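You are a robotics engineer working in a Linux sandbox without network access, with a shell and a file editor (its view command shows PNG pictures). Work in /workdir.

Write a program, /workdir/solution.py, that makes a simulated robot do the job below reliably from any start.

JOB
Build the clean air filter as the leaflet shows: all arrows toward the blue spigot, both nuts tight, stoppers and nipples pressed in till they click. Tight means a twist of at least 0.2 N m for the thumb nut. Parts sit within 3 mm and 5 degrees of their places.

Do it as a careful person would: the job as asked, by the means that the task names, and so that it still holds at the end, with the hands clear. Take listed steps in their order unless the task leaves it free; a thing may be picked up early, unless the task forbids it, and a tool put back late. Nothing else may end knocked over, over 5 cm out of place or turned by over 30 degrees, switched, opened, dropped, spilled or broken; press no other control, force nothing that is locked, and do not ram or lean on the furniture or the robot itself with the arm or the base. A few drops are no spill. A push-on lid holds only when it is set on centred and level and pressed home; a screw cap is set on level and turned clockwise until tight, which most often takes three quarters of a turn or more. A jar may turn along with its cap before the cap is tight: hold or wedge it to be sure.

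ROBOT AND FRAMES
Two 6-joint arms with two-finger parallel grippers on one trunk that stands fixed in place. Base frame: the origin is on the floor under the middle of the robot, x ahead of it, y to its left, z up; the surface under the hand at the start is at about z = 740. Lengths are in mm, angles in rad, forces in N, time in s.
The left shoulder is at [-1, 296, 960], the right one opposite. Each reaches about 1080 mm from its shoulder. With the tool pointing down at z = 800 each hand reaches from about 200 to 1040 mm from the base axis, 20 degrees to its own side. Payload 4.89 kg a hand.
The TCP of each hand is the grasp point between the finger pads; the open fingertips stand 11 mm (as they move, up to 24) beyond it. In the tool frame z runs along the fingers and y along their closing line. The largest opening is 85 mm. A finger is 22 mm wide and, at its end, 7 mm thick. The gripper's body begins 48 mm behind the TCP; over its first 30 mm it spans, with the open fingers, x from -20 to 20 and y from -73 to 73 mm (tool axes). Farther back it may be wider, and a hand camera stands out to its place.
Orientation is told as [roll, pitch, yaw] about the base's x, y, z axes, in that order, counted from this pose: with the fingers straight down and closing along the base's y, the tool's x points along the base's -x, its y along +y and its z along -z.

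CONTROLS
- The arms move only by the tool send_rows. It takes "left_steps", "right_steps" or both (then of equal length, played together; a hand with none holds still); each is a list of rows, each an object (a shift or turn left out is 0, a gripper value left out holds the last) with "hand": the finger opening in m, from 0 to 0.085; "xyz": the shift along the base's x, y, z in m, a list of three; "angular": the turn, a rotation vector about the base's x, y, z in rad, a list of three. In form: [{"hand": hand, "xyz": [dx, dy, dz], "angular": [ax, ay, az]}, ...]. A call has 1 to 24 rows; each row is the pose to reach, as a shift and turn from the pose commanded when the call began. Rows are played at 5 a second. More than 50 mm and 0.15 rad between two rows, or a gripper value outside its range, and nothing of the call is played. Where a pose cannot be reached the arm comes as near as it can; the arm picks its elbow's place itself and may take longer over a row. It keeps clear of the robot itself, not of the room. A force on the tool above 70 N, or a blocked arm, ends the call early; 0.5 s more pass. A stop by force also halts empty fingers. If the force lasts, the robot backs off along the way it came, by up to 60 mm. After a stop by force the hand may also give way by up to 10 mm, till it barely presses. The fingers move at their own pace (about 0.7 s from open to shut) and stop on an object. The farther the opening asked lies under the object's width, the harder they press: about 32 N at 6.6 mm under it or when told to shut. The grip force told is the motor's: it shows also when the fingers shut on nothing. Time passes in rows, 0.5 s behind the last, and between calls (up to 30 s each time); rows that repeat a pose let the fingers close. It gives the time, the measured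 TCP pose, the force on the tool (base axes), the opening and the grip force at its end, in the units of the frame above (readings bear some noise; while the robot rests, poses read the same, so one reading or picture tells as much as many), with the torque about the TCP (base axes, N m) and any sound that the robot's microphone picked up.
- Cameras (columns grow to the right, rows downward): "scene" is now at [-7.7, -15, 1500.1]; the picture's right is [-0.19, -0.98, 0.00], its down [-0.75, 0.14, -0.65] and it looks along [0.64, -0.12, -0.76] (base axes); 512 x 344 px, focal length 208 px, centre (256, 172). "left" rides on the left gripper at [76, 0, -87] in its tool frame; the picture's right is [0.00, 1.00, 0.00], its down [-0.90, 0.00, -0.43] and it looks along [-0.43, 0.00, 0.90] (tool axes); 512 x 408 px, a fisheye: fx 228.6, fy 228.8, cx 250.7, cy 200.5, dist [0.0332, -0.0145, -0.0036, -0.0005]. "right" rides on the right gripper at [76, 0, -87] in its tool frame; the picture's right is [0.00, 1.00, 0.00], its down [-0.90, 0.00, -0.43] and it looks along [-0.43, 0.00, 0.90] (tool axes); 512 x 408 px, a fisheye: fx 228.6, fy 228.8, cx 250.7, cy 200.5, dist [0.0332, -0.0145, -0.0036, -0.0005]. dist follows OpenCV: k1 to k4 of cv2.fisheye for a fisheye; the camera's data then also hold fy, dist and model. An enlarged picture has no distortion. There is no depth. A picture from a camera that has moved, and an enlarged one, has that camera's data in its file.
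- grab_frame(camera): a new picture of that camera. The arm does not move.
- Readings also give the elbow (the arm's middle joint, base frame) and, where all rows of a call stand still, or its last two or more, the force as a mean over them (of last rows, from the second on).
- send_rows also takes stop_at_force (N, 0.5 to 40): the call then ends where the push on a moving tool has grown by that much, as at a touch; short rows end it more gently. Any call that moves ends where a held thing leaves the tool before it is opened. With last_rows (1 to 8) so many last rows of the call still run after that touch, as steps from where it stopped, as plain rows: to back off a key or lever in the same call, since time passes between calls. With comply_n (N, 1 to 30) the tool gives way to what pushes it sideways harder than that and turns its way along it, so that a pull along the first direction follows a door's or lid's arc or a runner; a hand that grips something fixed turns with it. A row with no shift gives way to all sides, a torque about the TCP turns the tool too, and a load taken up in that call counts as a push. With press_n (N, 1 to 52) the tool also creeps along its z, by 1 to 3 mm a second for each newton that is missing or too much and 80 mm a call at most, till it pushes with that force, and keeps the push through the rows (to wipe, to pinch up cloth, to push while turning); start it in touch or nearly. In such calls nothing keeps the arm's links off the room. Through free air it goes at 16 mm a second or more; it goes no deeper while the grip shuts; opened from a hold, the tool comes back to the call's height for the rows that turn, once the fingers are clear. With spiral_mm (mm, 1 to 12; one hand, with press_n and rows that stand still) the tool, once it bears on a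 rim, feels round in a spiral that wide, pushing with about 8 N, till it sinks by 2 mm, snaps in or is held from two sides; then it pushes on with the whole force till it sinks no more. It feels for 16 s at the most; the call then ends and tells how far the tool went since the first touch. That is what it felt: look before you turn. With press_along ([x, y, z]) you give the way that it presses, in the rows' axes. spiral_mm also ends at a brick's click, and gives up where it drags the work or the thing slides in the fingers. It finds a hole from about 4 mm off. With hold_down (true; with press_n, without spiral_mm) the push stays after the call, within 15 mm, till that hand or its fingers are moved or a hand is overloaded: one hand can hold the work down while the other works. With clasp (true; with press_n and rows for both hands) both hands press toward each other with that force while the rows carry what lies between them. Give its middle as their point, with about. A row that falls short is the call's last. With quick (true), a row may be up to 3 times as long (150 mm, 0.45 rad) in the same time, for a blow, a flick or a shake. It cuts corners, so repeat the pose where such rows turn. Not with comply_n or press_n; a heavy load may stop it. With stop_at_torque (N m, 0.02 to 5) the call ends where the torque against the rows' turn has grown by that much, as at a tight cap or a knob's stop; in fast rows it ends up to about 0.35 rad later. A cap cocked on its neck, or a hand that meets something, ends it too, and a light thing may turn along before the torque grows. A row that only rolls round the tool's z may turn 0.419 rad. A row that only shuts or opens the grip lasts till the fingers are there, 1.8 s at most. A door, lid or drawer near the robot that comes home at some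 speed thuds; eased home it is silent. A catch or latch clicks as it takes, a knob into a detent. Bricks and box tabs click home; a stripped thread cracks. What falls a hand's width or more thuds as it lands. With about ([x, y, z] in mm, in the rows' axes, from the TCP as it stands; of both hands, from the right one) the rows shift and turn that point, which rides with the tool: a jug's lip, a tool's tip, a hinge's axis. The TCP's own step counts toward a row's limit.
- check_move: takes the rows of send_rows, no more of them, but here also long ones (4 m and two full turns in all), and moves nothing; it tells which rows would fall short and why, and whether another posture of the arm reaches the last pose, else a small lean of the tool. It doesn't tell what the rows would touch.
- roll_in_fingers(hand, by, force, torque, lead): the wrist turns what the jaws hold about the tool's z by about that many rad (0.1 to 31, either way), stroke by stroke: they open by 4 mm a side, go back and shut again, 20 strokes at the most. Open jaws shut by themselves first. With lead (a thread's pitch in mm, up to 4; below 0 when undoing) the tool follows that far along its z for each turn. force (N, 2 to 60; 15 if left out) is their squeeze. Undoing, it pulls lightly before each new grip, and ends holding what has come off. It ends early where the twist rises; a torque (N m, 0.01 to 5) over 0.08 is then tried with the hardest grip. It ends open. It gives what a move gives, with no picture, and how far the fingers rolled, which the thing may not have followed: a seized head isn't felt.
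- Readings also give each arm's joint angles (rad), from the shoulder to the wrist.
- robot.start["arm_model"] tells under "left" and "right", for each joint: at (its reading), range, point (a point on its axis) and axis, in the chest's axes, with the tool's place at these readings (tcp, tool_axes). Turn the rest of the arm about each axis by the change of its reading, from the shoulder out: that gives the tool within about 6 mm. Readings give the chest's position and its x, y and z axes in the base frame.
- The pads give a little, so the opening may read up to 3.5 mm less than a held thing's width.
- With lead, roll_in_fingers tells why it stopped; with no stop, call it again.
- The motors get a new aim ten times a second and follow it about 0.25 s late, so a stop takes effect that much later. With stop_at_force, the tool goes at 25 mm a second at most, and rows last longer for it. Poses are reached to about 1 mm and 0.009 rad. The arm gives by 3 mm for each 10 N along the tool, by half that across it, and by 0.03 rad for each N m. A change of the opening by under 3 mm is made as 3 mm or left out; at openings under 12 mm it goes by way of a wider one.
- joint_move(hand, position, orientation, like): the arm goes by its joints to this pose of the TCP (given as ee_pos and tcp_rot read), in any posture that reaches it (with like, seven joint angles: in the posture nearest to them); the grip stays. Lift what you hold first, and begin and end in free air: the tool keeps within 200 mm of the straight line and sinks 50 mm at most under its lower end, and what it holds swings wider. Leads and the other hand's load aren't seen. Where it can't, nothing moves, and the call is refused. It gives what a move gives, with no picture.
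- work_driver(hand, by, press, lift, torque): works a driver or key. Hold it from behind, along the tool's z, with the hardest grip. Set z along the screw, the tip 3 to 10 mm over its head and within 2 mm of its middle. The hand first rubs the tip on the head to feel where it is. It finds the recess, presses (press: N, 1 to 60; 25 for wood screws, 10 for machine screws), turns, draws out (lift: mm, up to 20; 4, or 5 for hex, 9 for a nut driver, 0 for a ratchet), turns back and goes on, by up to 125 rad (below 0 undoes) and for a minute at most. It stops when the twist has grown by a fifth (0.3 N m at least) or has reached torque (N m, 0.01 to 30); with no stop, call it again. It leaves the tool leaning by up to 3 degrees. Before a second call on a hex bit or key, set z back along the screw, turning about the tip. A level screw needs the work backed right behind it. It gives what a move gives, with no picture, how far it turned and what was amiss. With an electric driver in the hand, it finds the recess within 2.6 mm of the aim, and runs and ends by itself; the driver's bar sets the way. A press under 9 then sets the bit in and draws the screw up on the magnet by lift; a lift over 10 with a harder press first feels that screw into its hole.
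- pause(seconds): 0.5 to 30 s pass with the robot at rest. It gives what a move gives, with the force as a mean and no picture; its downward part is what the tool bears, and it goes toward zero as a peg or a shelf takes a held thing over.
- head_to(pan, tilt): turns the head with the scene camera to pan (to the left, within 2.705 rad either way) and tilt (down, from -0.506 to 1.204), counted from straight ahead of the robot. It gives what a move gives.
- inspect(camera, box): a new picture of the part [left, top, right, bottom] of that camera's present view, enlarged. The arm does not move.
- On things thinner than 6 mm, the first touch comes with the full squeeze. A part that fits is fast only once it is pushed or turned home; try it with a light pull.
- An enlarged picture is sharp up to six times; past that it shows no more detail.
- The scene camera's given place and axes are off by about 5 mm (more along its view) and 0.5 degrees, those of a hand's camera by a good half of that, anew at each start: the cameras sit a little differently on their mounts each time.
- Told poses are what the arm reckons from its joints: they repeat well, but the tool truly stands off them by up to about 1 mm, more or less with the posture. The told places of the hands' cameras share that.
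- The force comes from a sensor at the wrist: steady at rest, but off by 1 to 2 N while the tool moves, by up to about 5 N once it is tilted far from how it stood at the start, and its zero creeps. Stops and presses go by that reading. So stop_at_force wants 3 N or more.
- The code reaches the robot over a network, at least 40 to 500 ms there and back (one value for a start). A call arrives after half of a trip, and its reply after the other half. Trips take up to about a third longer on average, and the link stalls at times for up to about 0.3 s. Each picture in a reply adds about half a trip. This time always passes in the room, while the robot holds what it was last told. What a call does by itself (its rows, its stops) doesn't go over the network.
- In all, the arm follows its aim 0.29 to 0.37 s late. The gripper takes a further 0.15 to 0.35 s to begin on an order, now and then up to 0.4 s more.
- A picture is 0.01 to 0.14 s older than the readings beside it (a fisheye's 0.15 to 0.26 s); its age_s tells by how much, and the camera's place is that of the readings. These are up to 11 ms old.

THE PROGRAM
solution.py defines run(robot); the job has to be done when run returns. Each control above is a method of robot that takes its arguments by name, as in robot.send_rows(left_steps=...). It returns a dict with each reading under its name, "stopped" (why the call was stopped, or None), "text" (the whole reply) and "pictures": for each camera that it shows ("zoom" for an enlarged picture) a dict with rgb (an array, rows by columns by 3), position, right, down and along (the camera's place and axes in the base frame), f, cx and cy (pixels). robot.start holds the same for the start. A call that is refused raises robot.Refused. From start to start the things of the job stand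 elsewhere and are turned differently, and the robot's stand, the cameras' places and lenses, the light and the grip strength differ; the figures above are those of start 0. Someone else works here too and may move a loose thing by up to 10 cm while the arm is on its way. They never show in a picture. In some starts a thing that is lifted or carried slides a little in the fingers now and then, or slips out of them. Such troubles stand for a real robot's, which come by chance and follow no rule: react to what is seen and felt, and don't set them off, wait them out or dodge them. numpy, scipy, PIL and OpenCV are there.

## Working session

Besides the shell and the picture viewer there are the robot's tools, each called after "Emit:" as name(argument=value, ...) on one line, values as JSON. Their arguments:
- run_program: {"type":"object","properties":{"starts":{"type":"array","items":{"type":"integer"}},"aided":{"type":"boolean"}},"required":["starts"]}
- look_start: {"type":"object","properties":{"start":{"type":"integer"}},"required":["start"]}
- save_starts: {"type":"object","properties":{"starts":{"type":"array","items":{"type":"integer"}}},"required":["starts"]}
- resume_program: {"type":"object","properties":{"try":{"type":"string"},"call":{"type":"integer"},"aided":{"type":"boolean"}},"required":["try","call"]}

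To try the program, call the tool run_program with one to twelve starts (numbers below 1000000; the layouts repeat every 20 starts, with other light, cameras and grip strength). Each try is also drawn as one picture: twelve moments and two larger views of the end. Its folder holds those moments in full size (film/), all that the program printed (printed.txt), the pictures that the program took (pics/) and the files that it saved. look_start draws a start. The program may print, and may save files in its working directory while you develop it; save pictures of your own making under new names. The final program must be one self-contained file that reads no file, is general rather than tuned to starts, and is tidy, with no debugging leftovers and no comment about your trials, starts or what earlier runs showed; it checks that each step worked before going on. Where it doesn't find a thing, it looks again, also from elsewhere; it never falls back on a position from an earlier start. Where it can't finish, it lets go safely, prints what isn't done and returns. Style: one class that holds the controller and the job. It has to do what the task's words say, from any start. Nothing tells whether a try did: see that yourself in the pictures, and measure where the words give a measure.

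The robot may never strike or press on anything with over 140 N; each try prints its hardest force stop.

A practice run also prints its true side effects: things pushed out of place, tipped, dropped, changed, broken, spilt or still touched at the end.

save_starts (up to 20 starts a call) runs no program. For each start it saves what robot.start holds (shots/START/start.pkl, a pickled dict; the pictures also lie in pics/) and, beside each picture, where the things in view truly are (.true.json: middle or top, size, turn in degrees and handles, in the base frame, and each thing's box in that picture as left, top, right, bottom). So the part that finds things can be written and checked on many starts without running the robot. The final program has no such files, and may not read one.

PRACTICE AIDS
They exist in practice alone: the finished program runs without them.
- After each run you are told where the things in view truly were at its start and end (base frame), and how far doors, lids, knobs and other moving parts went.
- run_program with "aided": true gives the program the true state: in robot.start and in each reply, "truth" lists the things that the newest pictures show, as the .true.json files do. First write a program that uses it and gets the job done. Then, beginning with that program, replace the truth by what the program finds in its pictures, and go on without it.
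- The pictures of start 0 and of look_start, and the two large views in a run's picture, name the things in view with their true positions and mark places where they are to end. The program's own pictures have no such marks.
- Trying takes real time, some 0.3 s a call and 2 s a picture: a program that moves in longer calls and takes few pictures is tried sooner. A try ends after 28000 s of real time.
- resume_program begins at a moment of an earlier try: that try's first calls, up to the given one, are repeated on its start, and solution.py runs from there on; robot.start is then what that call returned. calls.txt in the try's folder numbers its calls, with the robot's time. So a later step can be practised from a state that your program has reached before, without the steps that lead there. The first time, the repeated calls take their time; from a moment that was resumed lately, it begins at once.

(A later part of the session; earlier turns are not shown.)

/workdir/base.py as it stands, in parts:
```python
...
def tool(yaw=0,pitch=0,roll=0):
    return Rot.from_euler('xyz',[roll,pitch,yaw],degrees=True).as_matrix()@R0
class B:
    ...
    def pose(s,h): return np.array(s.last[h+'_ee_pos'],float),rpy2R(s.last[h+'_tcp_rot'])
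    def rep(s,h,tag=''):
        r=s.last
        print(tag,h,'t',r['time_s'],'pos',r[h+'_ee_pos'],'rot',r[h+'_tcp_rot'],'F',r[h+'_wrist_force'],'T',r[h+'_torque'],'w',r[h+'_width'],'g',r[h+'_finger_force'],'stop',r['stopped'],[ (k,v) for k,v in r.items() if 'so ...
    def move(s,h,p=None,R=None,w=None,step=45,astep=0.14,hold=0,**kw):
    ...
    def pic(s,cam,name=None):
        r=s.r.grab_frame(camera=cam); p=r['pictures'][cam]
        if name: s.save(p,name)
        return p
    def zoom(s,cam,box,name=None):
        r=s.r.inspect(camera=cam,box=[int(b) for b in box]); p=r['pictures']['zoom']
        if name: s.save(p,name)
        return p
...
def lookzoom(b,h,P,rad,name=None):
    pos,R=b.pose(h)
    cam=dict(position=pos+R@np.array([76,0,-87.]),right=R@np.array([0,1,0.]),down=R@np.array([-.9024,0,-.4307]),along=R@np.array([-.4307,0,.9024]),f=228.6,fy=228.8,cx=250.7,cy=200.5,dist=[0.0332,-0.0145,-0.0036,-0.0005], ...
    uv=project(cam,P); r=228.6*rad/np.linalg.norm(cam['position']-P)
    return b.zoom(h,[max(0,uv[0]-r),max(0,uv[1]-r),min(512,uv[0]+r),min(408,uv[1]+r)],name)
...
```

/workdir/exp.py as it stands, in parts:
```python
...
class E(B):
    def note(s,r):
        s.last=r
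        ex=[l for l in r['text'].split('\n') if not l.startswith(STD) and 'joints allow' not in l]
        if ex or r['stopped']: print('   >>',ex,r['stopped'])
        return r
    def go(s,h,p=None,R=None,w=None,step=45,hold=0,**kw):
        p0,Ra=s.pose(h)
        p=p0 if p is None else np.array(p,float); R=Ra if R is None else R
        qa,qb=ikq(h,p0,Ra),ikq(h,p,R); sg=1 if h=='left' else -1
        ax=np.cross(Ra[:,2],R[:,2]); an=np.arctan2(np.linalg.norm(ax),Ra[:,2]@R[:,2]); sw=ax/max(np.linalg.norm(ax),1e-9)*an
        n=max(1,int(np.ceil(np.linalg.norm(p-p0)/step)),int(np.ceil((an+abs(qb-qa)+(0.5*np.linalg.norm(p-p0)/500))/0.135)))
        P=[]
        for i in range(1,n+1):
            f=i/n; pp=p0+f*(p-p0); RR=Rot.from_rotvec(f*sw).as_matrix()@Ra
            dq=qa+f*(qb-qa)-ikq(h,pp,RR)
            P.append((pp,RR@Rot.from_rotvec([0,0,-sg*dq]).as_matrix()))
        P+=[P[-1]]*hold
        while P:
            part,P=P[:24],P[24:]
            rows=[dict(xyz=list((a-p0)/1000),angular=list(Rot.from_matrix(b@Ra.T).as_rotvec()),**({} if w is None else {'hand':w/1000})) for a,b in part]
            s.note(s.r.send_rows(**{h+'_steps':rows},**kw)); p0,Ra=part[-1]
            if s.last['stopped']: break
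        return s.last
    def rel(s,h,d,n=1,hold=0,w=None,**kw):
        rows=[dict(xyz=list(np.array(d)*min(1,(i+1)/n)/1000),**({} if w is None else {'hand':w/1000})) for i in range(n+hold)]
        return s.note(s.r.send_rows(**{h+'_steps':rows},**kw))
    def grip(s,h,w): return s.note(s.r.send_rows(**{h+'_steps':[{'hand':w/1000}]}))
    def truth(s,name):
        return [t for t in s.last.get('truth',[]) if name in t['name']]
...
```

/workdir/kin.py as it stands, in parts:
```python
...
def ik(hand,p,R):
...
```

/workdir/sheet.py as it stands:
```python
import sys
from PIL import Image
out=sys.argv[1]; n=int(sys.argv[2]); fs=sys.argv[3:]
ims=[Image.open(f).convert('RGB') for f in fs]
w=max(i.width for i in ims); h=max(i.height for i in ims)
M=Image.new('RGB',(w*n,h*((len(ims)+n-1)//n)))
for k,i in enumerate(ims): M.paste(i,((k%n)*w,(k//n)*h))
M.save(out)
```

View /workdir/v/a.png

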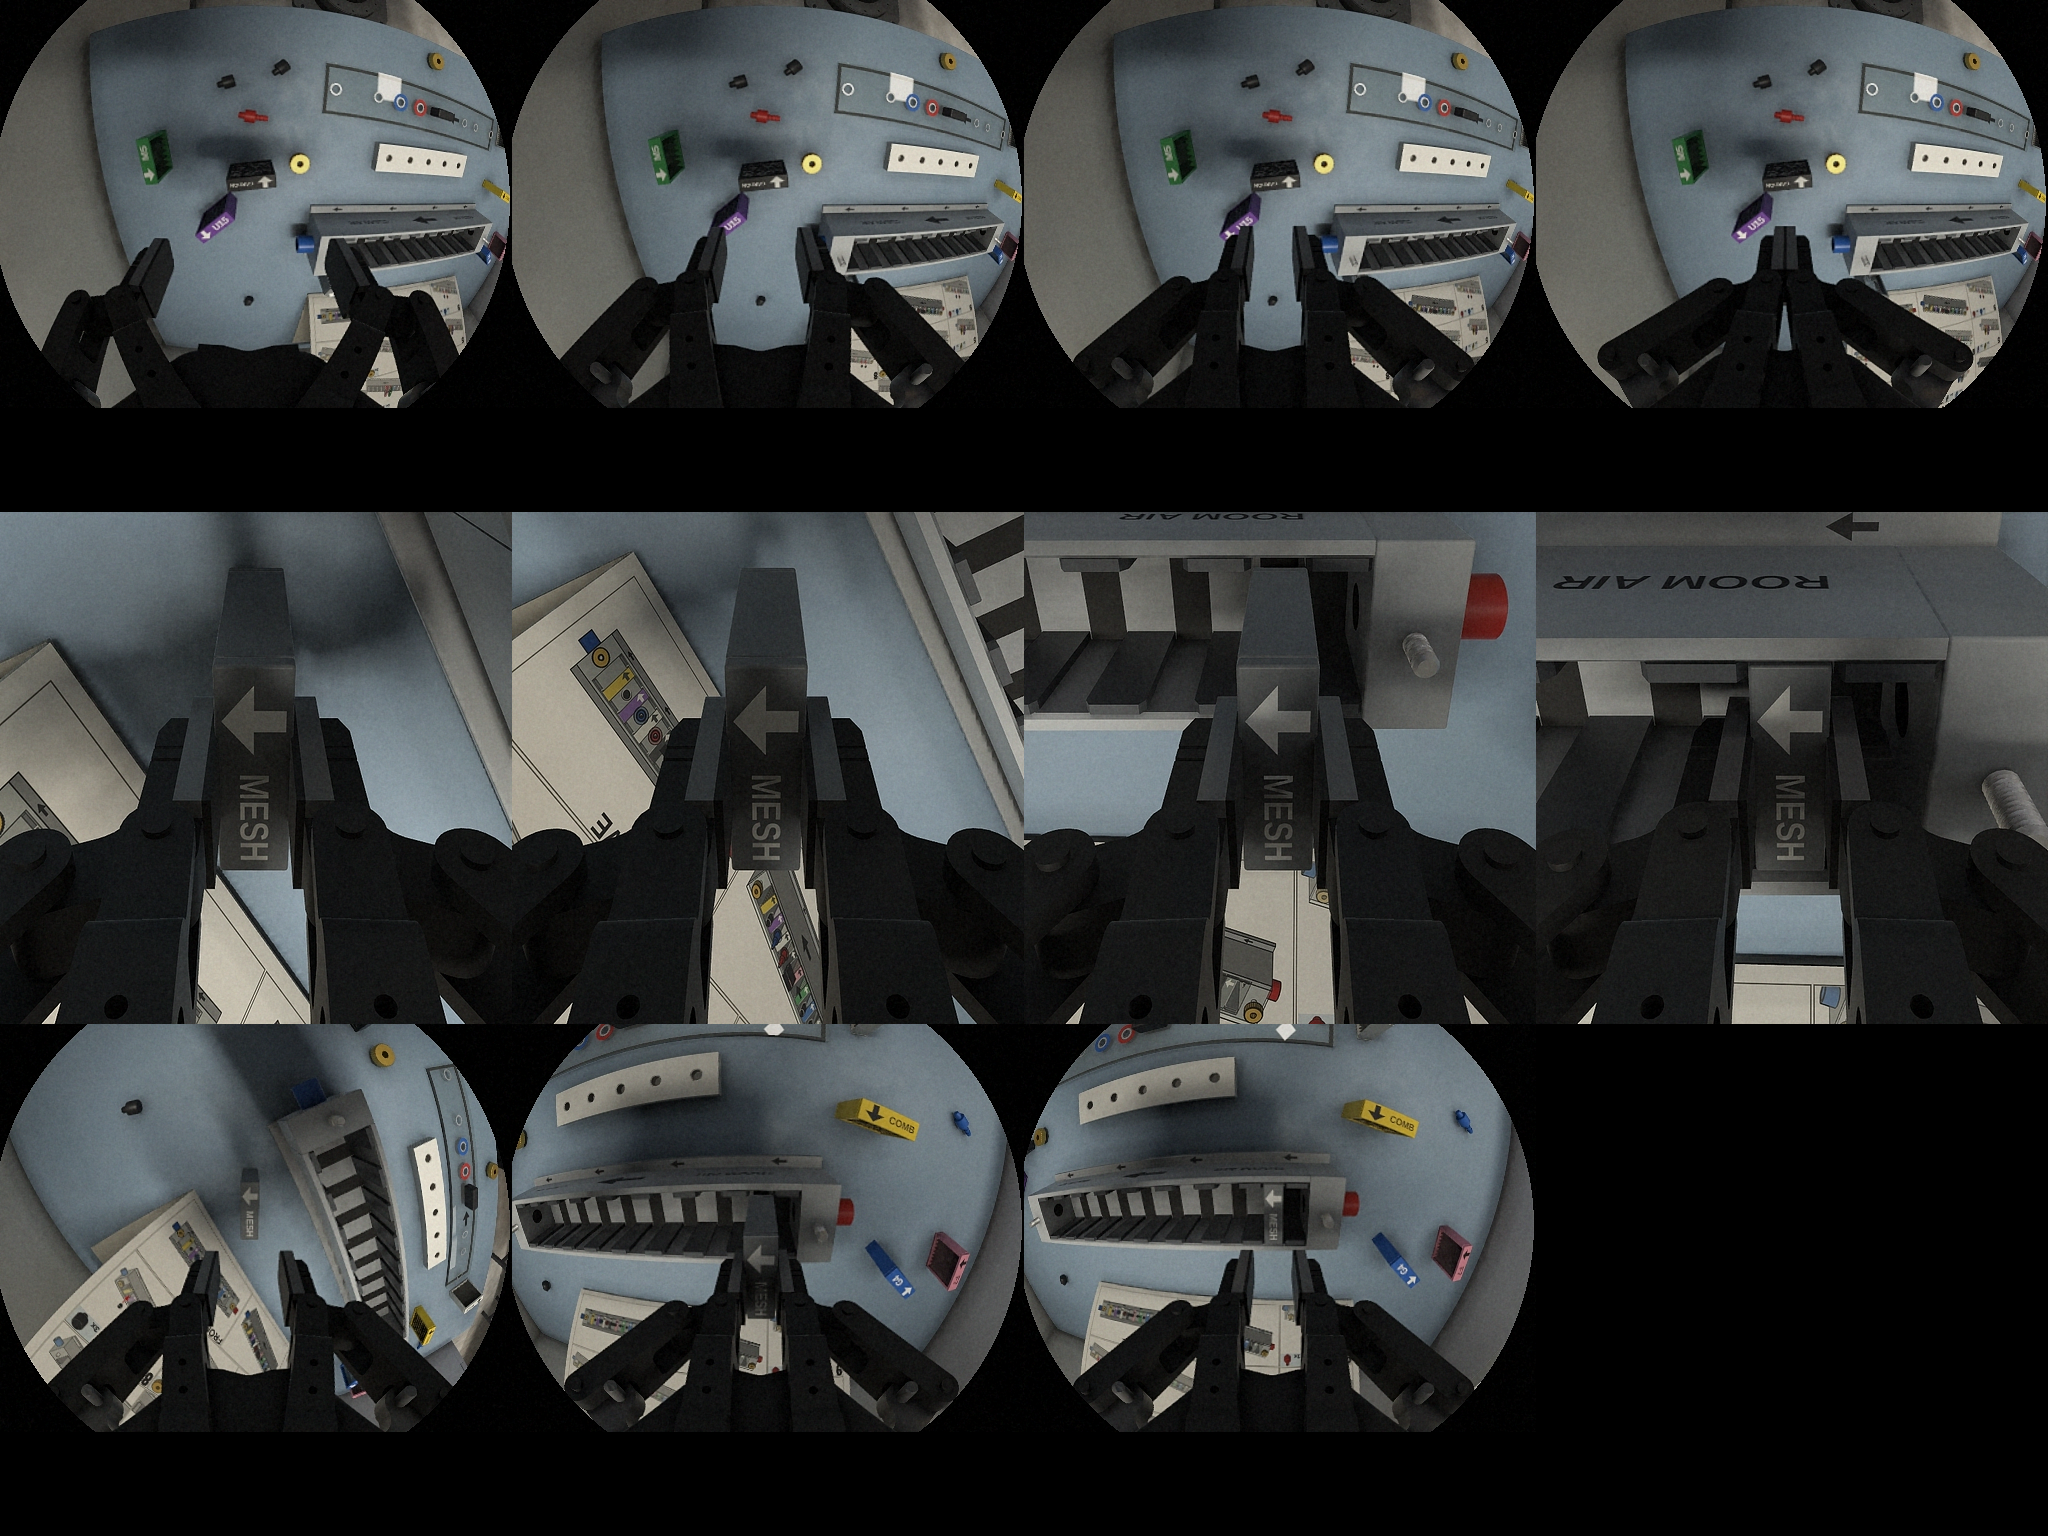

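```bash
cd /workdir
python3 - <<'E'
from kin import *
r=ik('right',[600,-513,900],tool()); print(r[1],r[1]+60*r[2])
s=open('exp.py').read()
s=s.replace("(0.5*np.linalg.norm(p-p0)/500)","(np.linalg.norm(p-p0)/350)").replace("and 'joints allow' not in l]","and 'joints allow' not in l and 'hardest' not in l]").replace("print('   >>',ex,r['stopped'])","print('   >>',[e[:400] for e in ex])")
open('exp.py','w').write(s)
s=open('base.py').read()
s=s.replace(",'stop',r['stopped'],[ (k,v) for k,v in r.items() if 'sound' in k or 'hear' in k])",")")
open('base.py','w').write(s)
E
cat > main.py <<'E'
def run(robot):
    b=E(robot)
    T={t['name']:t for t in robot.start['truth']}
    b.go('left',[400,430,1120]); h='right'
    H=np.array([715,-126.]); 
    b.go(h,[514,-121,900],tool(-2),w=30); b.go(h,[514,-121,776],hold=1); b.grip(h,0); b.rep(h,'grip')
    b.go(h,[514,-121,890]); b.rep(h,'lift'); b.go(h,[*H,890],tool(0)); b.go(h,[*H,870],tool(0)); b.go(h,[*H,870],tool(0)); b.rep(h,'above')
    b.pic(h,'cov'); lookzoom(b,h,np.array([715,-303,830]),30,'covR');lookzoom(b,h,np.array([715,51,830]),30,'covL')
    b.rel(h,[0,0,-35],n=12,stop_at_force=8); b.rep(h,'down'); b.grip(h,24); b.go(h,[*H,920],w=45); b.pic(h,'cov2'); print(b.truth('cover'))
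    b.go(h,[434,-132,900]); b.go(h,[434,-132,767],hold=1); b.grip(h,0); b.rep(h,'nut'); b.go(h,[434,-132,890]); b.zoom(h,[190,170,310,290],'nut')
    b.go(h,[715,-303,890]); b.go(h,[715,-303,860]); b.go(h,[715,-303,860]); b.rep(h,'above'); b.zoom(h,[190,170,310,290],'nut2')
    b.rel(h,[0,0,-15],n=8,stop_at_force=4); b.rep(h,'down')
    b.rel(h,[0,0,0],n=2,press_n=8); b.rep(h,'press')
    for i in range(3):
        b.note(robot.roll_in_fingers(hand=h,by=31,lead=1.25,torque=0.35)); b.rep(h,'roll'); print(b.last.keys()); b.zoom(h,[190,170,310,290],f'nut3{i}'); print(b.truth('nut'))
        if 'twist' in b.last['text'] or 'tight' in b.last['text']: break
    b.go(h,[715,-303,920],w=30)
    for nm,c,ay,ln,u in (('stop',[504,-434,748],105,22,114),('nip',[547,-402,748],82,37,38)):
        a=np.array([np.cos(np.radians(ay)),np.sin(np.radians(ay)),0]); r=np.array([0,0,1.]); O=np.array(c)+a*(8-ln/2); al=np.radians(40)
        ub=np.sin(al)*a+np.cos(al)*r; tz=-ub; tx=-np.cos(al)*a+np.sin(al)*r; R=np.stack([tx,np.cross(tz,tx),tz],1)
        P=O+6.4*a+0.1*r+24*ub
        b.go(h,P+[0,0,130],R,w=28); b.go(h,P+[0,0,20],R); b.go(h,P+[0,0,20],R); b.zoom(h,[190,150,310,290],nm+'0'); b.rel(h,[0,0,-20],n=5,stop_at_force=5); b.rep(h,'at'); b.grip(h,0); b.rep(h,'grip'); b.zoom(h,[200,180,300,280],nm+'1')
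        p,Rm=b.pose(h); Ot=Rm.T@(O-p); at=Rm.T@a
        b.go(h,P+[0,0,130]); b.zoom(h,[200,180,300,280],nm+'2')
        R2=tool(0,-50); hole=np.array([715,-126-u,816]); P2=hole-R2@Ot; print(R2@at)
        b.go(h,P2+[0,0,60],R2); b.go(h,P2+[0,0,12],R2); b.go(h,P2+[0,0,12],R2); b.rep(h,'above'); print(P2); b.zoom(h,[200,180,300,280],nm+'3')
        b.rel(h,[0,0,-14],n=7,stop_at_force=6); b.rep(h,'down'); b.zoom(h,[200,180,300,280],nm+'4')
        b.grip(h,24); b.rep(h,'open'); b.zoom(h,[200,180,300,280],nm+'5'); print(b.truth(nm))
        b.go(h,P2+[-20,0,50]); top=816+ln-8
        b.go(h,[715,-126-u,top+24+25],tool(0),w=0); b.go(h,[715,-126-u,top+24+12],tool(0)); b.zoom(h,[200,150,300,280],nm+'6')
        b.rel(h,[0,0,-20],n=10,stop_at_force=4); b.rep(h,'touch')
        for k in range(10):
            b.rel(h,[0,0,-1.5],hold=1); b.rep(h,'push')
            if b.last[h+'_wrist_force'][2]>35: break
        b.go(h,[715,-126-u,920],w=28); b.pic(h,nm+'7'); print(b.truth(nm))
E
cat base.py exp.py main.py > solution.py
```

```text
[ 457.08618969 -588.52908594 1142.1       ] [ 432.75197411 -643.37291834 1142.1       ]
```

Emit:
run_program(starts=[0], aided=true)

```text
start 0: the program ran to its end; ended at 320 s after 104 calls; force stops 1, the hardest at 70 N; side effects: none; picture: runs/006_start0/film.png
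truly, at the start (base frame, mm): filter housing middle [715.0, -126.0, 783.0], turned -90.0 degrees; mesh guard middle [809.0, -261.0, 770.0], turned -28.0 degrees; coarse cartridge middle [790.0, 159.0, 770.0], turned 138.0 degrees; medium cartridge middle [588.0, -523.0, 770.0], turned 95.0 degrees; fine cartridge middle [784.0, 252.0, 770.0], turned -85.0 degrees; carbon cartridge middle [615.0, -404.0, 770.0], turned -173.0 degrees; absolute cartridge middle [513.0, 101.0, 770.0], turned -88.0 degrees; safety cartridge middle [674.0, -450.0, 770.0], turned 40.0 degrees; flow straightener middle [629.0, 106.0, 770.0], turned -12.0 degrees; housing cover middle [514.0, -121.0, 755.0], turned -92.0 degrees; blanking stopper middle [487.0, -370.0, 748.0], turned -51.0 degrees; blanking stopper middle [874.0, -410.0, 748.0], turned -24.0 degrees; pressure nipple middle [547.0, -402.0, 748.0], turned 82.0 degrees; pressure nipple middle [610.0, 245.0, 748.0], turned 55.0 degrees; blanking stopper middle [504.0, -434.0, 748.0], turned -75.0 degrees; thumb nut middle [434.0, -132.0, 747.0], turned -75.0 degrees
truly, at the end (base frame, mm): filter housing middle [715.0, -126.0, 783.0], turned -90.0 degrees; mesh guard middle [809.0, -261.0, 770.0], turned -28.0 degrees; coarse cartridge middle [790.0, 159.0, 770.0], turned 138.0 degrees; medium cartridge middle [588.0, -523.0, 770.0], turned 95.0 degrees; fine cartridge middle [784.0, 252.0, 770.0], turned -85.0 degrees; carbon cartridge middle [615.0, -404.0, 770.0], turned -173.0 degrees; absolute cartridge middle [513.0, 101.0, 770.0], turned -88.0 degrees; safety cartridge middle [674.0, -450.0, 770.0], turned 40.0 degrees; flow straightener middle [629.0, 106.0, 770.0], turned -12.0 degrees; housing cover middle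 [514.0, -121.0, 755.0], turned -92.0 degrees; blanking stopper middle [487.0, -370.0, 748.0], turned -51.0 degrees; blanking stopper middle [874.0, -410.0, 748.0], turned -24.0 degrees; pressure nipple middle [725.0, -195.0, 756.0], turned -170.0 degrees; pressure nipple middle [610.0, 245.0, 748.0], turned 55.0 degrees; blanking stopper middle [713.0, -254.0, 756.0], turned 168.0 degrees; thumb nut middle [715.0, -303.0, 824.0], turned -75.0 degrees
429] F [-1.0, 2.1, 2.3] T [-0.05, -0.12, 0.11] w 16.1 g 32.2
[-0.00386828  0.00216998  0.99999016]
above right t 292.8 pos [696.2, -164.5, 850.1] rot [-0.007, -0.871, 0.007] F [0.5, 0.6, 2.4] T [-0.04, 0.33, -0.06] w 16.1 g 31.9
[ 696.11357094 -164.40267581  838.30643512]
down right t 295.5 pos [696.0, -164.4, 836.5] rot [-0.007, -0.871, 0.007] F [0.8, 0.9, 2.6] T [-0.07, 0.38, -0.08] w 16.1 g 31.6
open right t 297.4 pos [696.0, -164.4, 836.3] rot [-0.007, -0.871, 0.007] F [1.0, 0.8, 2.6] T [-0.06, 0.39, -0.08] w 24.4 g 0.0
[{'name': 'pressure nipple', 'centre': [725.0, -195.0, 756.0], 'size': [16.0, 16.0, 37.0], 'yaw': -170.0, 'tilt': 90, 'foot_top_z': [746.0, 767.0]}, {'name': 'pressure nipple', 'centre': [610.0, 245.0, 748.0], 'size': [16.0, 16.0, 37.0], 'yaw': 55.0, 'tilt': 90, 'foot_top_z': [740.0, 756.0]}]
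touch right t 305.8 pos [714.5, -163.9, 861.8] rot [0.005, 0.0, -0.003] F [-0.1, 0.2, 1.4] T [-0.04, -0.04, 0.02] w 0.0 g 25.6
push right t 307.1 pos [714.6, -163.6, 859.9] rot [0.005, 0.0, -0.003] F [-0.2, 0.4, 0.9] T [-0.05, -0.06, 0.01] w 0.0 g 25.4
push right t 308.4 pos [714.6, -163.9, 858.9] rot [0.005, 0.0, -0.003] F [0.1, 0.7, 0.7] T [-0.1, 0.0, 0.02] w 0.0 g 26.1
push right t 309.6 pos [714.7, -163.7, 856.7] rot [0.005, 0.0, -0.003] F [-0.3, 0.8, 1.1] T [-0.12, -0.06, 0.01] w 0.0 g 25.6
push right t 310.9 pos [714.5, -163.9, 855.7] rot [0.005, 0.0, -0.003] F [-0.4, 0.6, 1.2] T [-0.09, -0.07, 0.02] w 0.0 g 25.9
push right t 312.1 pos [714.6, -163.8, 853.7] rot [0.005, 0.0, -0.003] F [-0.6, 0.5, 1.2] T [-0.09, -0.11, 0.02] w 0.0 g 25.7
push right t 313.4 pos [714.5, -163.9, 852.6] rot [0.005, 0.0, -0.003] F [-0.4, 0.4, 1.2] T [-0.06, -0.07, 0.03] w 0.0 g 25.5
push right t 314.6 pos [714.5, -163.7, 850.7] rot [0.005, 0.0, -0.003] F [-0.9, 0.7, 1.2] T [-0.11, -0.15, 0.01] w 0.0 g 25.9
push right t 315.9 pos [714.5, -163.8, 849.6] rot [0.005, 0.0, -0.003] F [-0.8, 0.2, 1.0] T [-0.04, -0.14, 0.02] w 0.0 g 25.7
push right t 317.1 pos [714.7, -163.8, 847.7] rot [0.005, 0.0, -0.003] F [-0.5, 0.3, 1.6] T [-0.04, -0.08, 0.01] w 0.0 g 25.5
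push right t 318.4 pos [714.7, -163.8, 846.7] rot [0.005, 0.0, -0.003] F [-1.0, -0.1, 1.5] T [0.0, -0.15, 0.01] w 0.0 g 25.9
[{'name': 'pressure nipple', 'centre': [725.0, -195.0, 756.0], 'size': [16.0, 16.0, 37.0], 'yaw': -170.0, 'tilt': 90, 'foot_top_z': [746.0, 767.0]}, {'name': 'pressure nipple', 'centre': [610.0, 245.0, 748.0], 'size': [16.0, 16.0, 37.0], 'yaw': 55.0, 'tilt': 90, 'foot_top_z': [740.0, 756.0]}]
```

```bash
cd /workdir; grep -v "^push" runs/006_start0/printed.txt | grep -v dict_keys | cut -c1-420 | head -48; cd runs/006_start0;  python3 ../../sheet.py ../../v/a.png 4 cov.png covR.png cov2.png nut2.png stop0.png stop1.png stop3.png stop4.png
```

```text
   >> ['stopped in row 4 (right hand): the force on the tool passed its limit at 70 N (the readings are from after the stop); the commanded pose is now the measured one']
grip right t 10.9 pos [514.4, -120.4, 793.8] rot [0.0, 0.01, -0.035] F [-0.6, -0.4, 2.8] T [-0.01, -0.04, 0.0] w 0.0 g 21.2
   >> ['stopped in row 3 (right hand): the held thing left the tool; the commanded pose is now the measured one']
lift right t 12.1 pos [513.7, -121.4, 857.7] rot [0.002, 0.009, -0.035] F [0.4, 0.2, -0.6] T [-0.04, 0.06, -0.02] w 0.0 g 26.0
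above right t 16.3 pos [715.3, -125.8, 870.1] rot [-0.007, -0.003, 0.0] F [0.0, 0.1, 0.5] T [-0.01, -0.01, -0.01] w 0.0 g 25.5
down right t 20.7 pos [715.5, -125.8, 835.0] rot [-0.009, -0.003, 0.0] F [-0.3, -0.3, 0.4] T [0.04, -0.04, 0.02] w 0.0 g 25.5
[{'name': 'housing cover', 'centre': [514.0, -121.0, 755.0], 'size': [384.0, 68.0, 30.0], 'yaw': -92.0, 'tilt': 0, 'foot_top_z': [740.0, 770.0]}]
nut right t 30.3 pos [434.2, -131.5, 766.9] rot [-0.007, 0.0, -0.004] F [-0.3, 0.9, 0.7] T [-0.13, -0.05, 0.0] w 26.0 g 32.0
above right t 37.1 pos [715.9, -302.4, 859.4] rot [0.0, 0.002, -0.003] F [-0.3, 0.2, 0.1] T [-0.03, -0.06, 0.01] w 26.0 g 31.6
   >> ["stopped in row 6 (right hand): the force on the tool changed by as much as was asked; the commanded pose now lies on the row's line, as far along as the tool got"]
down right t 39.5 pos [715.8, -303.0, 851.3] rot [-0.002, 0.002, -0.003] F [-0.9, 0.2, 0.8] T [-0.1, -0.04, 0.0] w 26.0 g 31.5
press right t 40.8 pos [715.8, -303.0, 851.3] rot [-0.002, 0.0, -0.003] F [-2.7, 0.3, 8.8] T [-0.11, 0.03, 0.0] w 26.0 g 31.8
   >> ['fingers rolled: 18.326', 'strokes: 7']
roll right t 108.9 pos [715.5, -302.9, 848.6] rot [0.002, -0.002, -2.608] F [-0.5, -0.1, -0.2] T [0.0, -0.08, 0.0] w 39.1 g 0.1
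[{'name': 'thumb nut', 'centre': [715.0, -303.0, 828.0], 'size': [27.0, 27.0, 15.0], 'yaw': -44.0, 'tilt': 0, 'foot_top_z': [821.0, 836.0]}]
   >> ['fingers rolled: 15.708', 'strokes: 6']
roll right t 176.2 pos [715.3, -303.0, 846.3] rot [0.0, -0.002, -2.608] F [-1.0, 0.1, -0.3] T [-0.01, -0.16, 0.01] w 39.1 g 0.1
[{'name': 'thumb nut', 'centre': [716.0, -303.0, 825.0], 'size': [27.0, 27.0, 15.0], 'yaw': 136.0, 'tilt': 0, 'foot_top_z': [818.0, 833.0]}]
   >> ['fingers rolled: 3.91', 'strokes: 4', 'stopped: the twist at the wrist rose to the torque asked for']
roll right t 214.4 pos [716.0, -303.2, 846.0] rot [-0.007, -0.005, -0.569] F [-0.5, 0.2, 0.3] T [-0.02, -0.08, 0.0] w 39.6 g 0.0
[{'name': 'thumb nut', 'centre': [715.0, -303.0, 824.0], 'size': [27.0, 27.0, 15.0], 'yaw': -75.0, 'tilt': 0, 'foot_top_z': [817.0, 832.0]}]
at right t 229.1 pos [499.1, -415.6, 766.3] rot [0.004, 0.694, 1.836] F [-1.2, 2.2, 2.0] T [-0.09, -0.04, 0.04] w 27.6 g 0.0
grip right t 230.5 pos [499.0, -415.6, 766.3] rot [0.004, 0.694, 1.836] F [-1.2, 2.3, 2.0] T [-0.11, -0.03, 0.03] w 16.1 g 31.9
[ 4.12515359e-03 -8.45804981e-04  9.99991134e-01]
above right t 242.2 pos [696.6, -239.5, 850.1] rot [-0.004, -0.871, -0.003] F [0.5, 0.1, 1.7] T [0.01, 0.27, 0.0] w 16.1 g 31.9
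[ 696.79148005 -239.8950379   838.14252847]
down right t 244.9 pos [696.6, -239.3, 836.0] rot [-0.005, -0.871, -0.003] F [0.9, 0.4, 1.7] T [0.01, 0.3, -0.05] w 16.1 g 31.8
open right t 246.9 pos [696.6, -239.3, 835.9] rot [-0.004, -0.871, -0.003] F [0.9, 0.4, 1.7] T [-0.01, 0.29, -0.04] w 24.4 g 0.1
[{'name': 'blanking stopper', 'centre': [487.0, -370.0, 748.0], 'size': [16.0, 16.0, 22.0], 'yaw': -51.0, 'tilt': 90, 'foot_top_z': [740.0, 756.0]}, {'name': 'blanking stopper', 'centre': [874.0, -410.0, 748.0], 'size': [16.0, 16.0, 22.0], 'yaw': -24.0, 'tilt': 90, 'foot_top_z': [740.0, 756.0]}, {'name': 'blanking stopper', 'centre': [713.0, -254.0, 756.0], 'size': [16.0, 16.0, 22.0], 'yaw': 168.0, 'tilt': 90, 'foot_
touch right t 255.3 pos [715.0, -240.0, 846.1] rot [0.0, 0.005, -0.003] F [-0.5, -0.4, 1.1] T [0.04, -0.08, 0.02] w 0.0 g 25.8
[{'name': 'blanking stopper', 'centre': [487.0, -370.0, 748.0], 'size': [16.0, 16.0, 22.0], 'yaw': -51.0, 'tilt': 90, 'foot_top_z': [740.0, 756.0]}, {'name': 'blanking stopper', 'centre': [874.0, -410.0, 748.0], 'size': [16.0, 16.0, 22.0], 'yaw': -24.0, 'tilt': 90, 'foot_top_z': [740.0, 756.0]}, {'name': 'blanking stopper', 'centre': [713.0, -254.0, 756.0], 'size': [16.0, 16.0, 22.0], 'yaw': 168.0, 'tilt': 90, 'foot_
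at right t 280.0 pos [549.1, -390.3, 766.9] rot [0.0, 0.702, 1.429] F [-1.3, 2.0, 2.2] T [-0.04, -0.15, 0.13] w 28.1 g 0.1
grip right t 281.5 pos [549.1, -390.3, 766.8] rot [0.0, 0.702, 1.429] F [-1.0, 2.1, 2.3] T [-0.05, -0.12, 0.11] w 16.1 g 32.2
[-0.00386828  0.00216998  0.99999016]
above right t 292.8 pos [696.2, -164.5, 850.1] rot [-0.007, -0.871, 0.007] F [0.5, 0.6, 2.4] T [-0.04, 0.33, -0.06] w 16.1 g 31.9
[ 696.11357094 -164.40267581  838.30643512]
down right t 295.5 pos [696.0, -164.4, 836.5] rot [-0.007, -0.871, 0.007] F [0.8, 0.9, 2.6] T [-0.07, 0.38, -0.08] w 16.1 g 31.6
open right t 297.4 pos [696.0, -164.4, 836.3] rot [-0.007, -0.871, 0.007] F [1.0, 0.8, 2.6] T [-0.06, 0.39, -0.08] w 24.4 g 0.0
[{'name': 'pressure nipple', 'centre': [725.0, -195.0, 756.0], 'size': [16.0, 16.0, 37.0], 'yaw': -170.0, 'tilt': 90, 'foot_top_z': [746.0, 767.0]}, {'name': 'pressure nipple', 'centre': [610.0, 245.0, 748.0], 'size': [16.0, 16.0, 37.0], 'yaw': 55.0, 'tilt': 90, 'foot_top_z': [740.0, 756.0]}]
touch right t 305.8 pos [714.5, -163.9, 861.8] rot [0.005, 0.0, -0.003] F [-0.1, 0.2, 1.4] T [-0.04, -0.04, 0.02] w 0.0 g 25.6
[{'name': 'pressure nipple', 'centre': [725.0, -195.0, 756.0], 'size': [16.0, 16.0, 37.0], 'yaw': -170.0, 'tilt': 90, 'foot_top_z': [746.0, 767.0]}, {'name': 'pressure nipple', 'centre': [610.0, 245.0, 748.0], 'size': [16.0, 16.0, 37.0], 'yaw': 55.0, 'tilt': 90, 'foot_top_z': [740.0, 756.0]}]
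```

View /workdir/v/a.png

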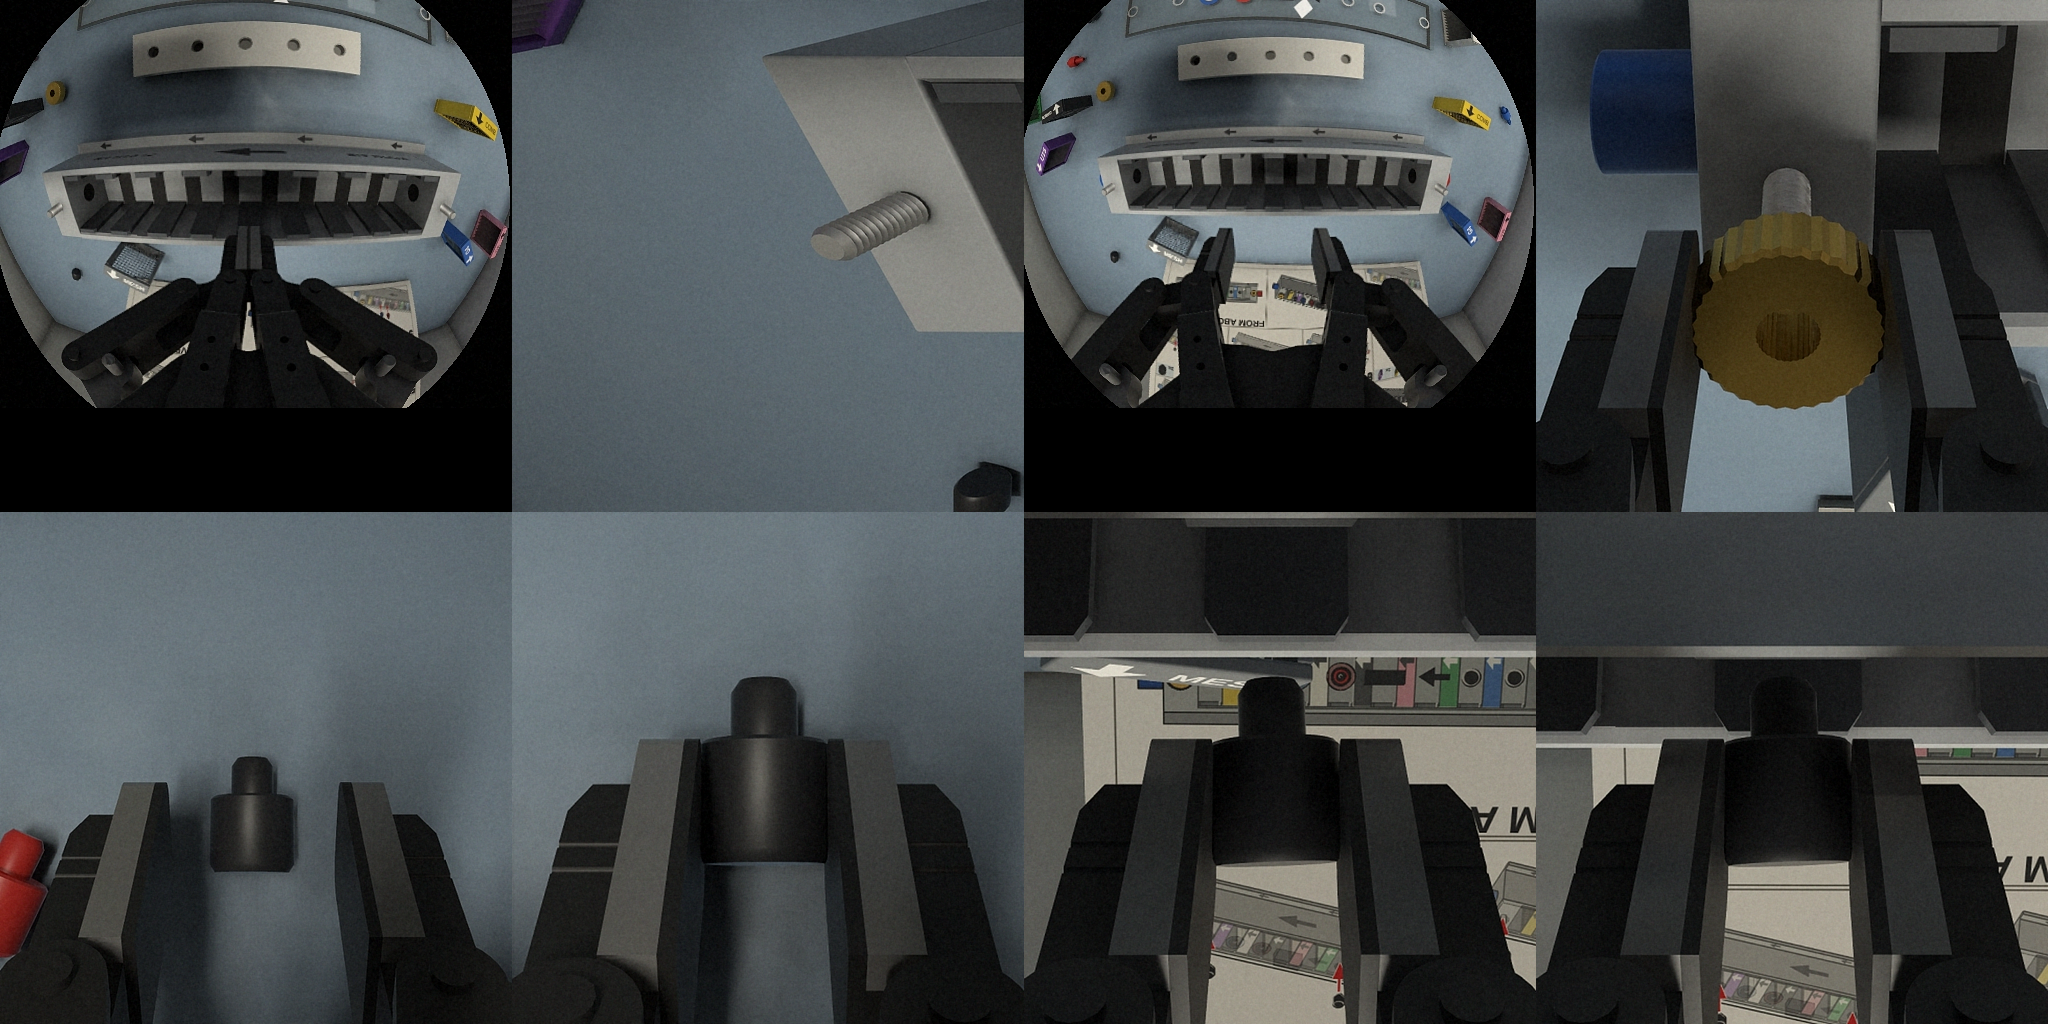

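```bash
cd /workdir
python3 - <<'E'
s=open('main.py').read()
s=s.replace("tool(-2),w=30)","tool(-2),w=52)").replace("b.grip(h,24); b.go(h,[*H,920],w=45)","b.grip(h,46); b.go(h,[*H,920])")
i=s.index("    b.go(h,[434,-132,900])"); j=s.index("    for nm,c,ay")
s=s[:i]+s[j:]
s=s.replace("print(b.truth(nm))","print([(t['centre'],t['tilt']) for t in b.truth(nm)])").replace("b.go(h,[514,-121,776],hold=1)","b.go(h,[514,-121,800]); b.rel(h,[0,0,-24],n=6,stop_at_force=5)")
open('main.py','w').write(s)
E
cat base.py exp.py main.py > solution.py
```

```text
(no output)
```

Emit:
run_program(starts=[0], aided=true)

```text
start 0: the program ran to its end; ended at 129 s after 87 calls; force stops 0; side effects: none; picture: runs/007_start0/film.png
truly, at the start (base frame, mm): filter housing middle [715.0, -126.0, 783.0], turned -90.0 degrees; mesh guard middle [809.0, -261.0, 770.0], turned -28.0 degrees; coarse cartridge middle [790.0, 159.0, 770.0], turned 138.0 degrees; medium cartridge middle [588.0, -523.0, 770.0], turned 95.0 degrees; fine cartridge middle [784.0, 252.0, 770.0], turned -85.0 degrees; carbon cartridge middle [615.0, -404.0, 770.0], turned -173.0 degrees; absolute cartridge middle [513.0, 101.0, 770.0], turned -88.0 degrees; safety cartridge middle [674.0, -450.0, 770.0], turned 40.0 degrees; flow straightener middle [629.0, 106.0, 770.0], turned -12.0 degrees; housing cover middle [514.0, -121.0, 755.0], turned -92.0 degrees; blanking stopper middle [487.0, -370.0, 748.0], turned -51.0 degrees; blanking stopper middle [874.0, -410.0, 748.0], turned -24.0 degrees; pressure nipple middle [547.0, -402.0, 748.0], turned 82.0 degrees; pressure nipple middle [610.0, 245.0, 748.0], turned 55.0 degrees; blanking stopper middle [504.0, -434.0, 748.0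], turned -75.0 degrees; thumb nut middle [434.0, -132.0, 747.0], turned -75.0 degrees
truly, at the end (base frame, mm): filter housing middle [715.0, -126.0, 783.0], turned -90.0 degrees; mesh guard middle [809.0, -261.0, 770.0], turned -28.0 degrees; coarse cartridge middle [790.0, 159.0, 770.0], turned 138.0 degrees; medium cartridge middle [588.0, -523.0, 770.0], turned 95.0 degrees; fine cartridge middle [784.0, 252.0, 770.0], turned -85.0 degrees; carbon cartridge middle [615.0, -404.0, 770.0], turned -173.0 degrees; absolute cartridge middle [513.0, 101.0, 770.0], turned -88.0 degrees; safety cartridge middle [674.0, -450.0, 770.0], turned 40.0 degrees; flow straightener middle [629.0, 106.0, 770.0], turned -12.0 degrees; housing cover middle [715.0, -125.0, 824.0], turned -90.0 degrees; blanking stopper middle [487.0, -370.0, 748.0], turned -51.0 degrees; blanking stopper middle [874.0, -410.0, 748.0], turned -24.0 degrees; pressure nipple middle [715.0, -163.0, 828.0], turned -150.0 degrees; pressure nipple middle [610.0, 245.0, 748.0], turned 55.0 degrees; blanking stopper middle [715.0, -239.0, 820.0], turned 179.0 degrees; thumb nut middle [434.0, -132.0, 747.0], turned -75.0 degrees
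w 28.1 g 0.0
grip right t 90.8 pos [548.9, -391.2, 766.1] rot [0.005, 0.692, 1.434] F [-0.9, 2.2, 1.5] T [-0.13, -0.08, 0.1] w 16.1 g 32.4
[6.12690822e-03 3.60391720e-04 9.99981165e-01]
above right t 102.2 pos [697.6, -165.0, 850.0] rot [0.0, -0.871, 0.002] F [0.5, 0.4, 0.9] T [-0.01, 0.17, -0.04] w 16.1 g 32.0
[ 697.03049695 -164.30102113  837.56993628]
   >> ["stopped in row 7 (right hand): the force on the tool changed by as much as was asked; the commanded pose now lies on the row's line, as far along as the tool got"]
down right t 104.6 pos [697.4, -164.7, 843.3] rot [0.005, -0.878, -0.003] F [1.2, 0.5, 2.0] T [0.02, 0.23, -0.02] w 16.1 g 32.0
open right t 106.6 pos [697.4, -167.1, 843.4] rot [-0.009, -0.876, 0.005] F [-0.1, -5.8, 2.0] T [0.03, 0.25, -0.04] w 23.7 g 0.1
[([716.0, -165.0, 830.0], 7), ([610.0, 245.0, 748.0], 90)]
   >> ["stopped in row 7 (right hand): the force on the tool changed by as much as was asked; the commanded pose now lies on the row's line, as far along as the tool got"]
touch right t 114.5 pos [715.2, -164.4, 871.1] rot [0.002, 0.002, -0.005] F [-0.4, 0.3, 1.6] T [-0.04, -0.05, 0.01] w 0.0 g 26.2
push right t 115.7 pos [715.5, -164.2, 871.0] rot [-0.005, 0.002, 0.003] F [-0.9, 0.0, 4.9] T [0.04, -0.04, 0.01] w 0.0 g 22.5
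push right t 117.0 pos [715.8, -164.1, 870.8] rot [-0.001, 0.0, 0.002] F [-1.3, -0.2, 7.0] T [0.02, -0.05, 0.01] w 0.0 g 21.9
push right t 118.2 pos [716.1, -164.0, 870.8] rot [-0.001, 0.0, 0.002] F [-1.7, -0.3, 9.0] T [0.01, -0.03, 0.02] w 0.0 g 22.5
push right t 119.5 pos [715.8, -163.8, 870.7] rot [-0.002, -0.003, 0.002] F [-1.2, -0.8, 12.8] T [0.01, -0.03, 0.01] w 0.0 g 22.0
push right t 120.8 pos [716.1, -163.9, 870.6] rot [-0.002, -0.003, 0.002] F [-1.9, -0.6, 15.1] T [0.01, -0.03, 0.01] w 0.0 g 22.2
push right t 122.0 pos [716.0, -164.2, 870.5] rot [0.0, -0.005, 0.002] F [-1.3, 0.1, 18.9] T [0.03, 0.03, 0.02] w 0.0 g 21.8
push right t 123.2 pos [716.4, -163.7, 870.4] rot [0.0, -0.005, 0.002] F [-1.6, 0.0, 20.7] T [0.01, 0.0, 0.0] w 0.0 g 21.8
   >> ['heard: snap']
push right t 124.5 pos [716.4, -164.3, 869.6] rot [0.0, -0.003, 0.002] F [-2.8, 0.6, 21.1] T [-0.01, 0.05, 0.01] w 0.0 g 22.3
push right t 125.8 pos [716.4, -164.1, 869.6] rot [-0.002, -0.005, 0.002] F [-4.0, -1.6, 24.7] T [-0.06, 0.03, 0.02] w 0.0 g 22.4
push right t 127.0 pos [716.4, -164.1, 869.6] rot [-0.002, -0.005, 0.002] F [-4.7, -2.0, 28.7] T [-0.05, 0.09, 0.01] w 0.0 g 21.8
[([715.0, -163.0, 828.0], 0), ([610.0, 245.0, 748.0], 90)]
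```

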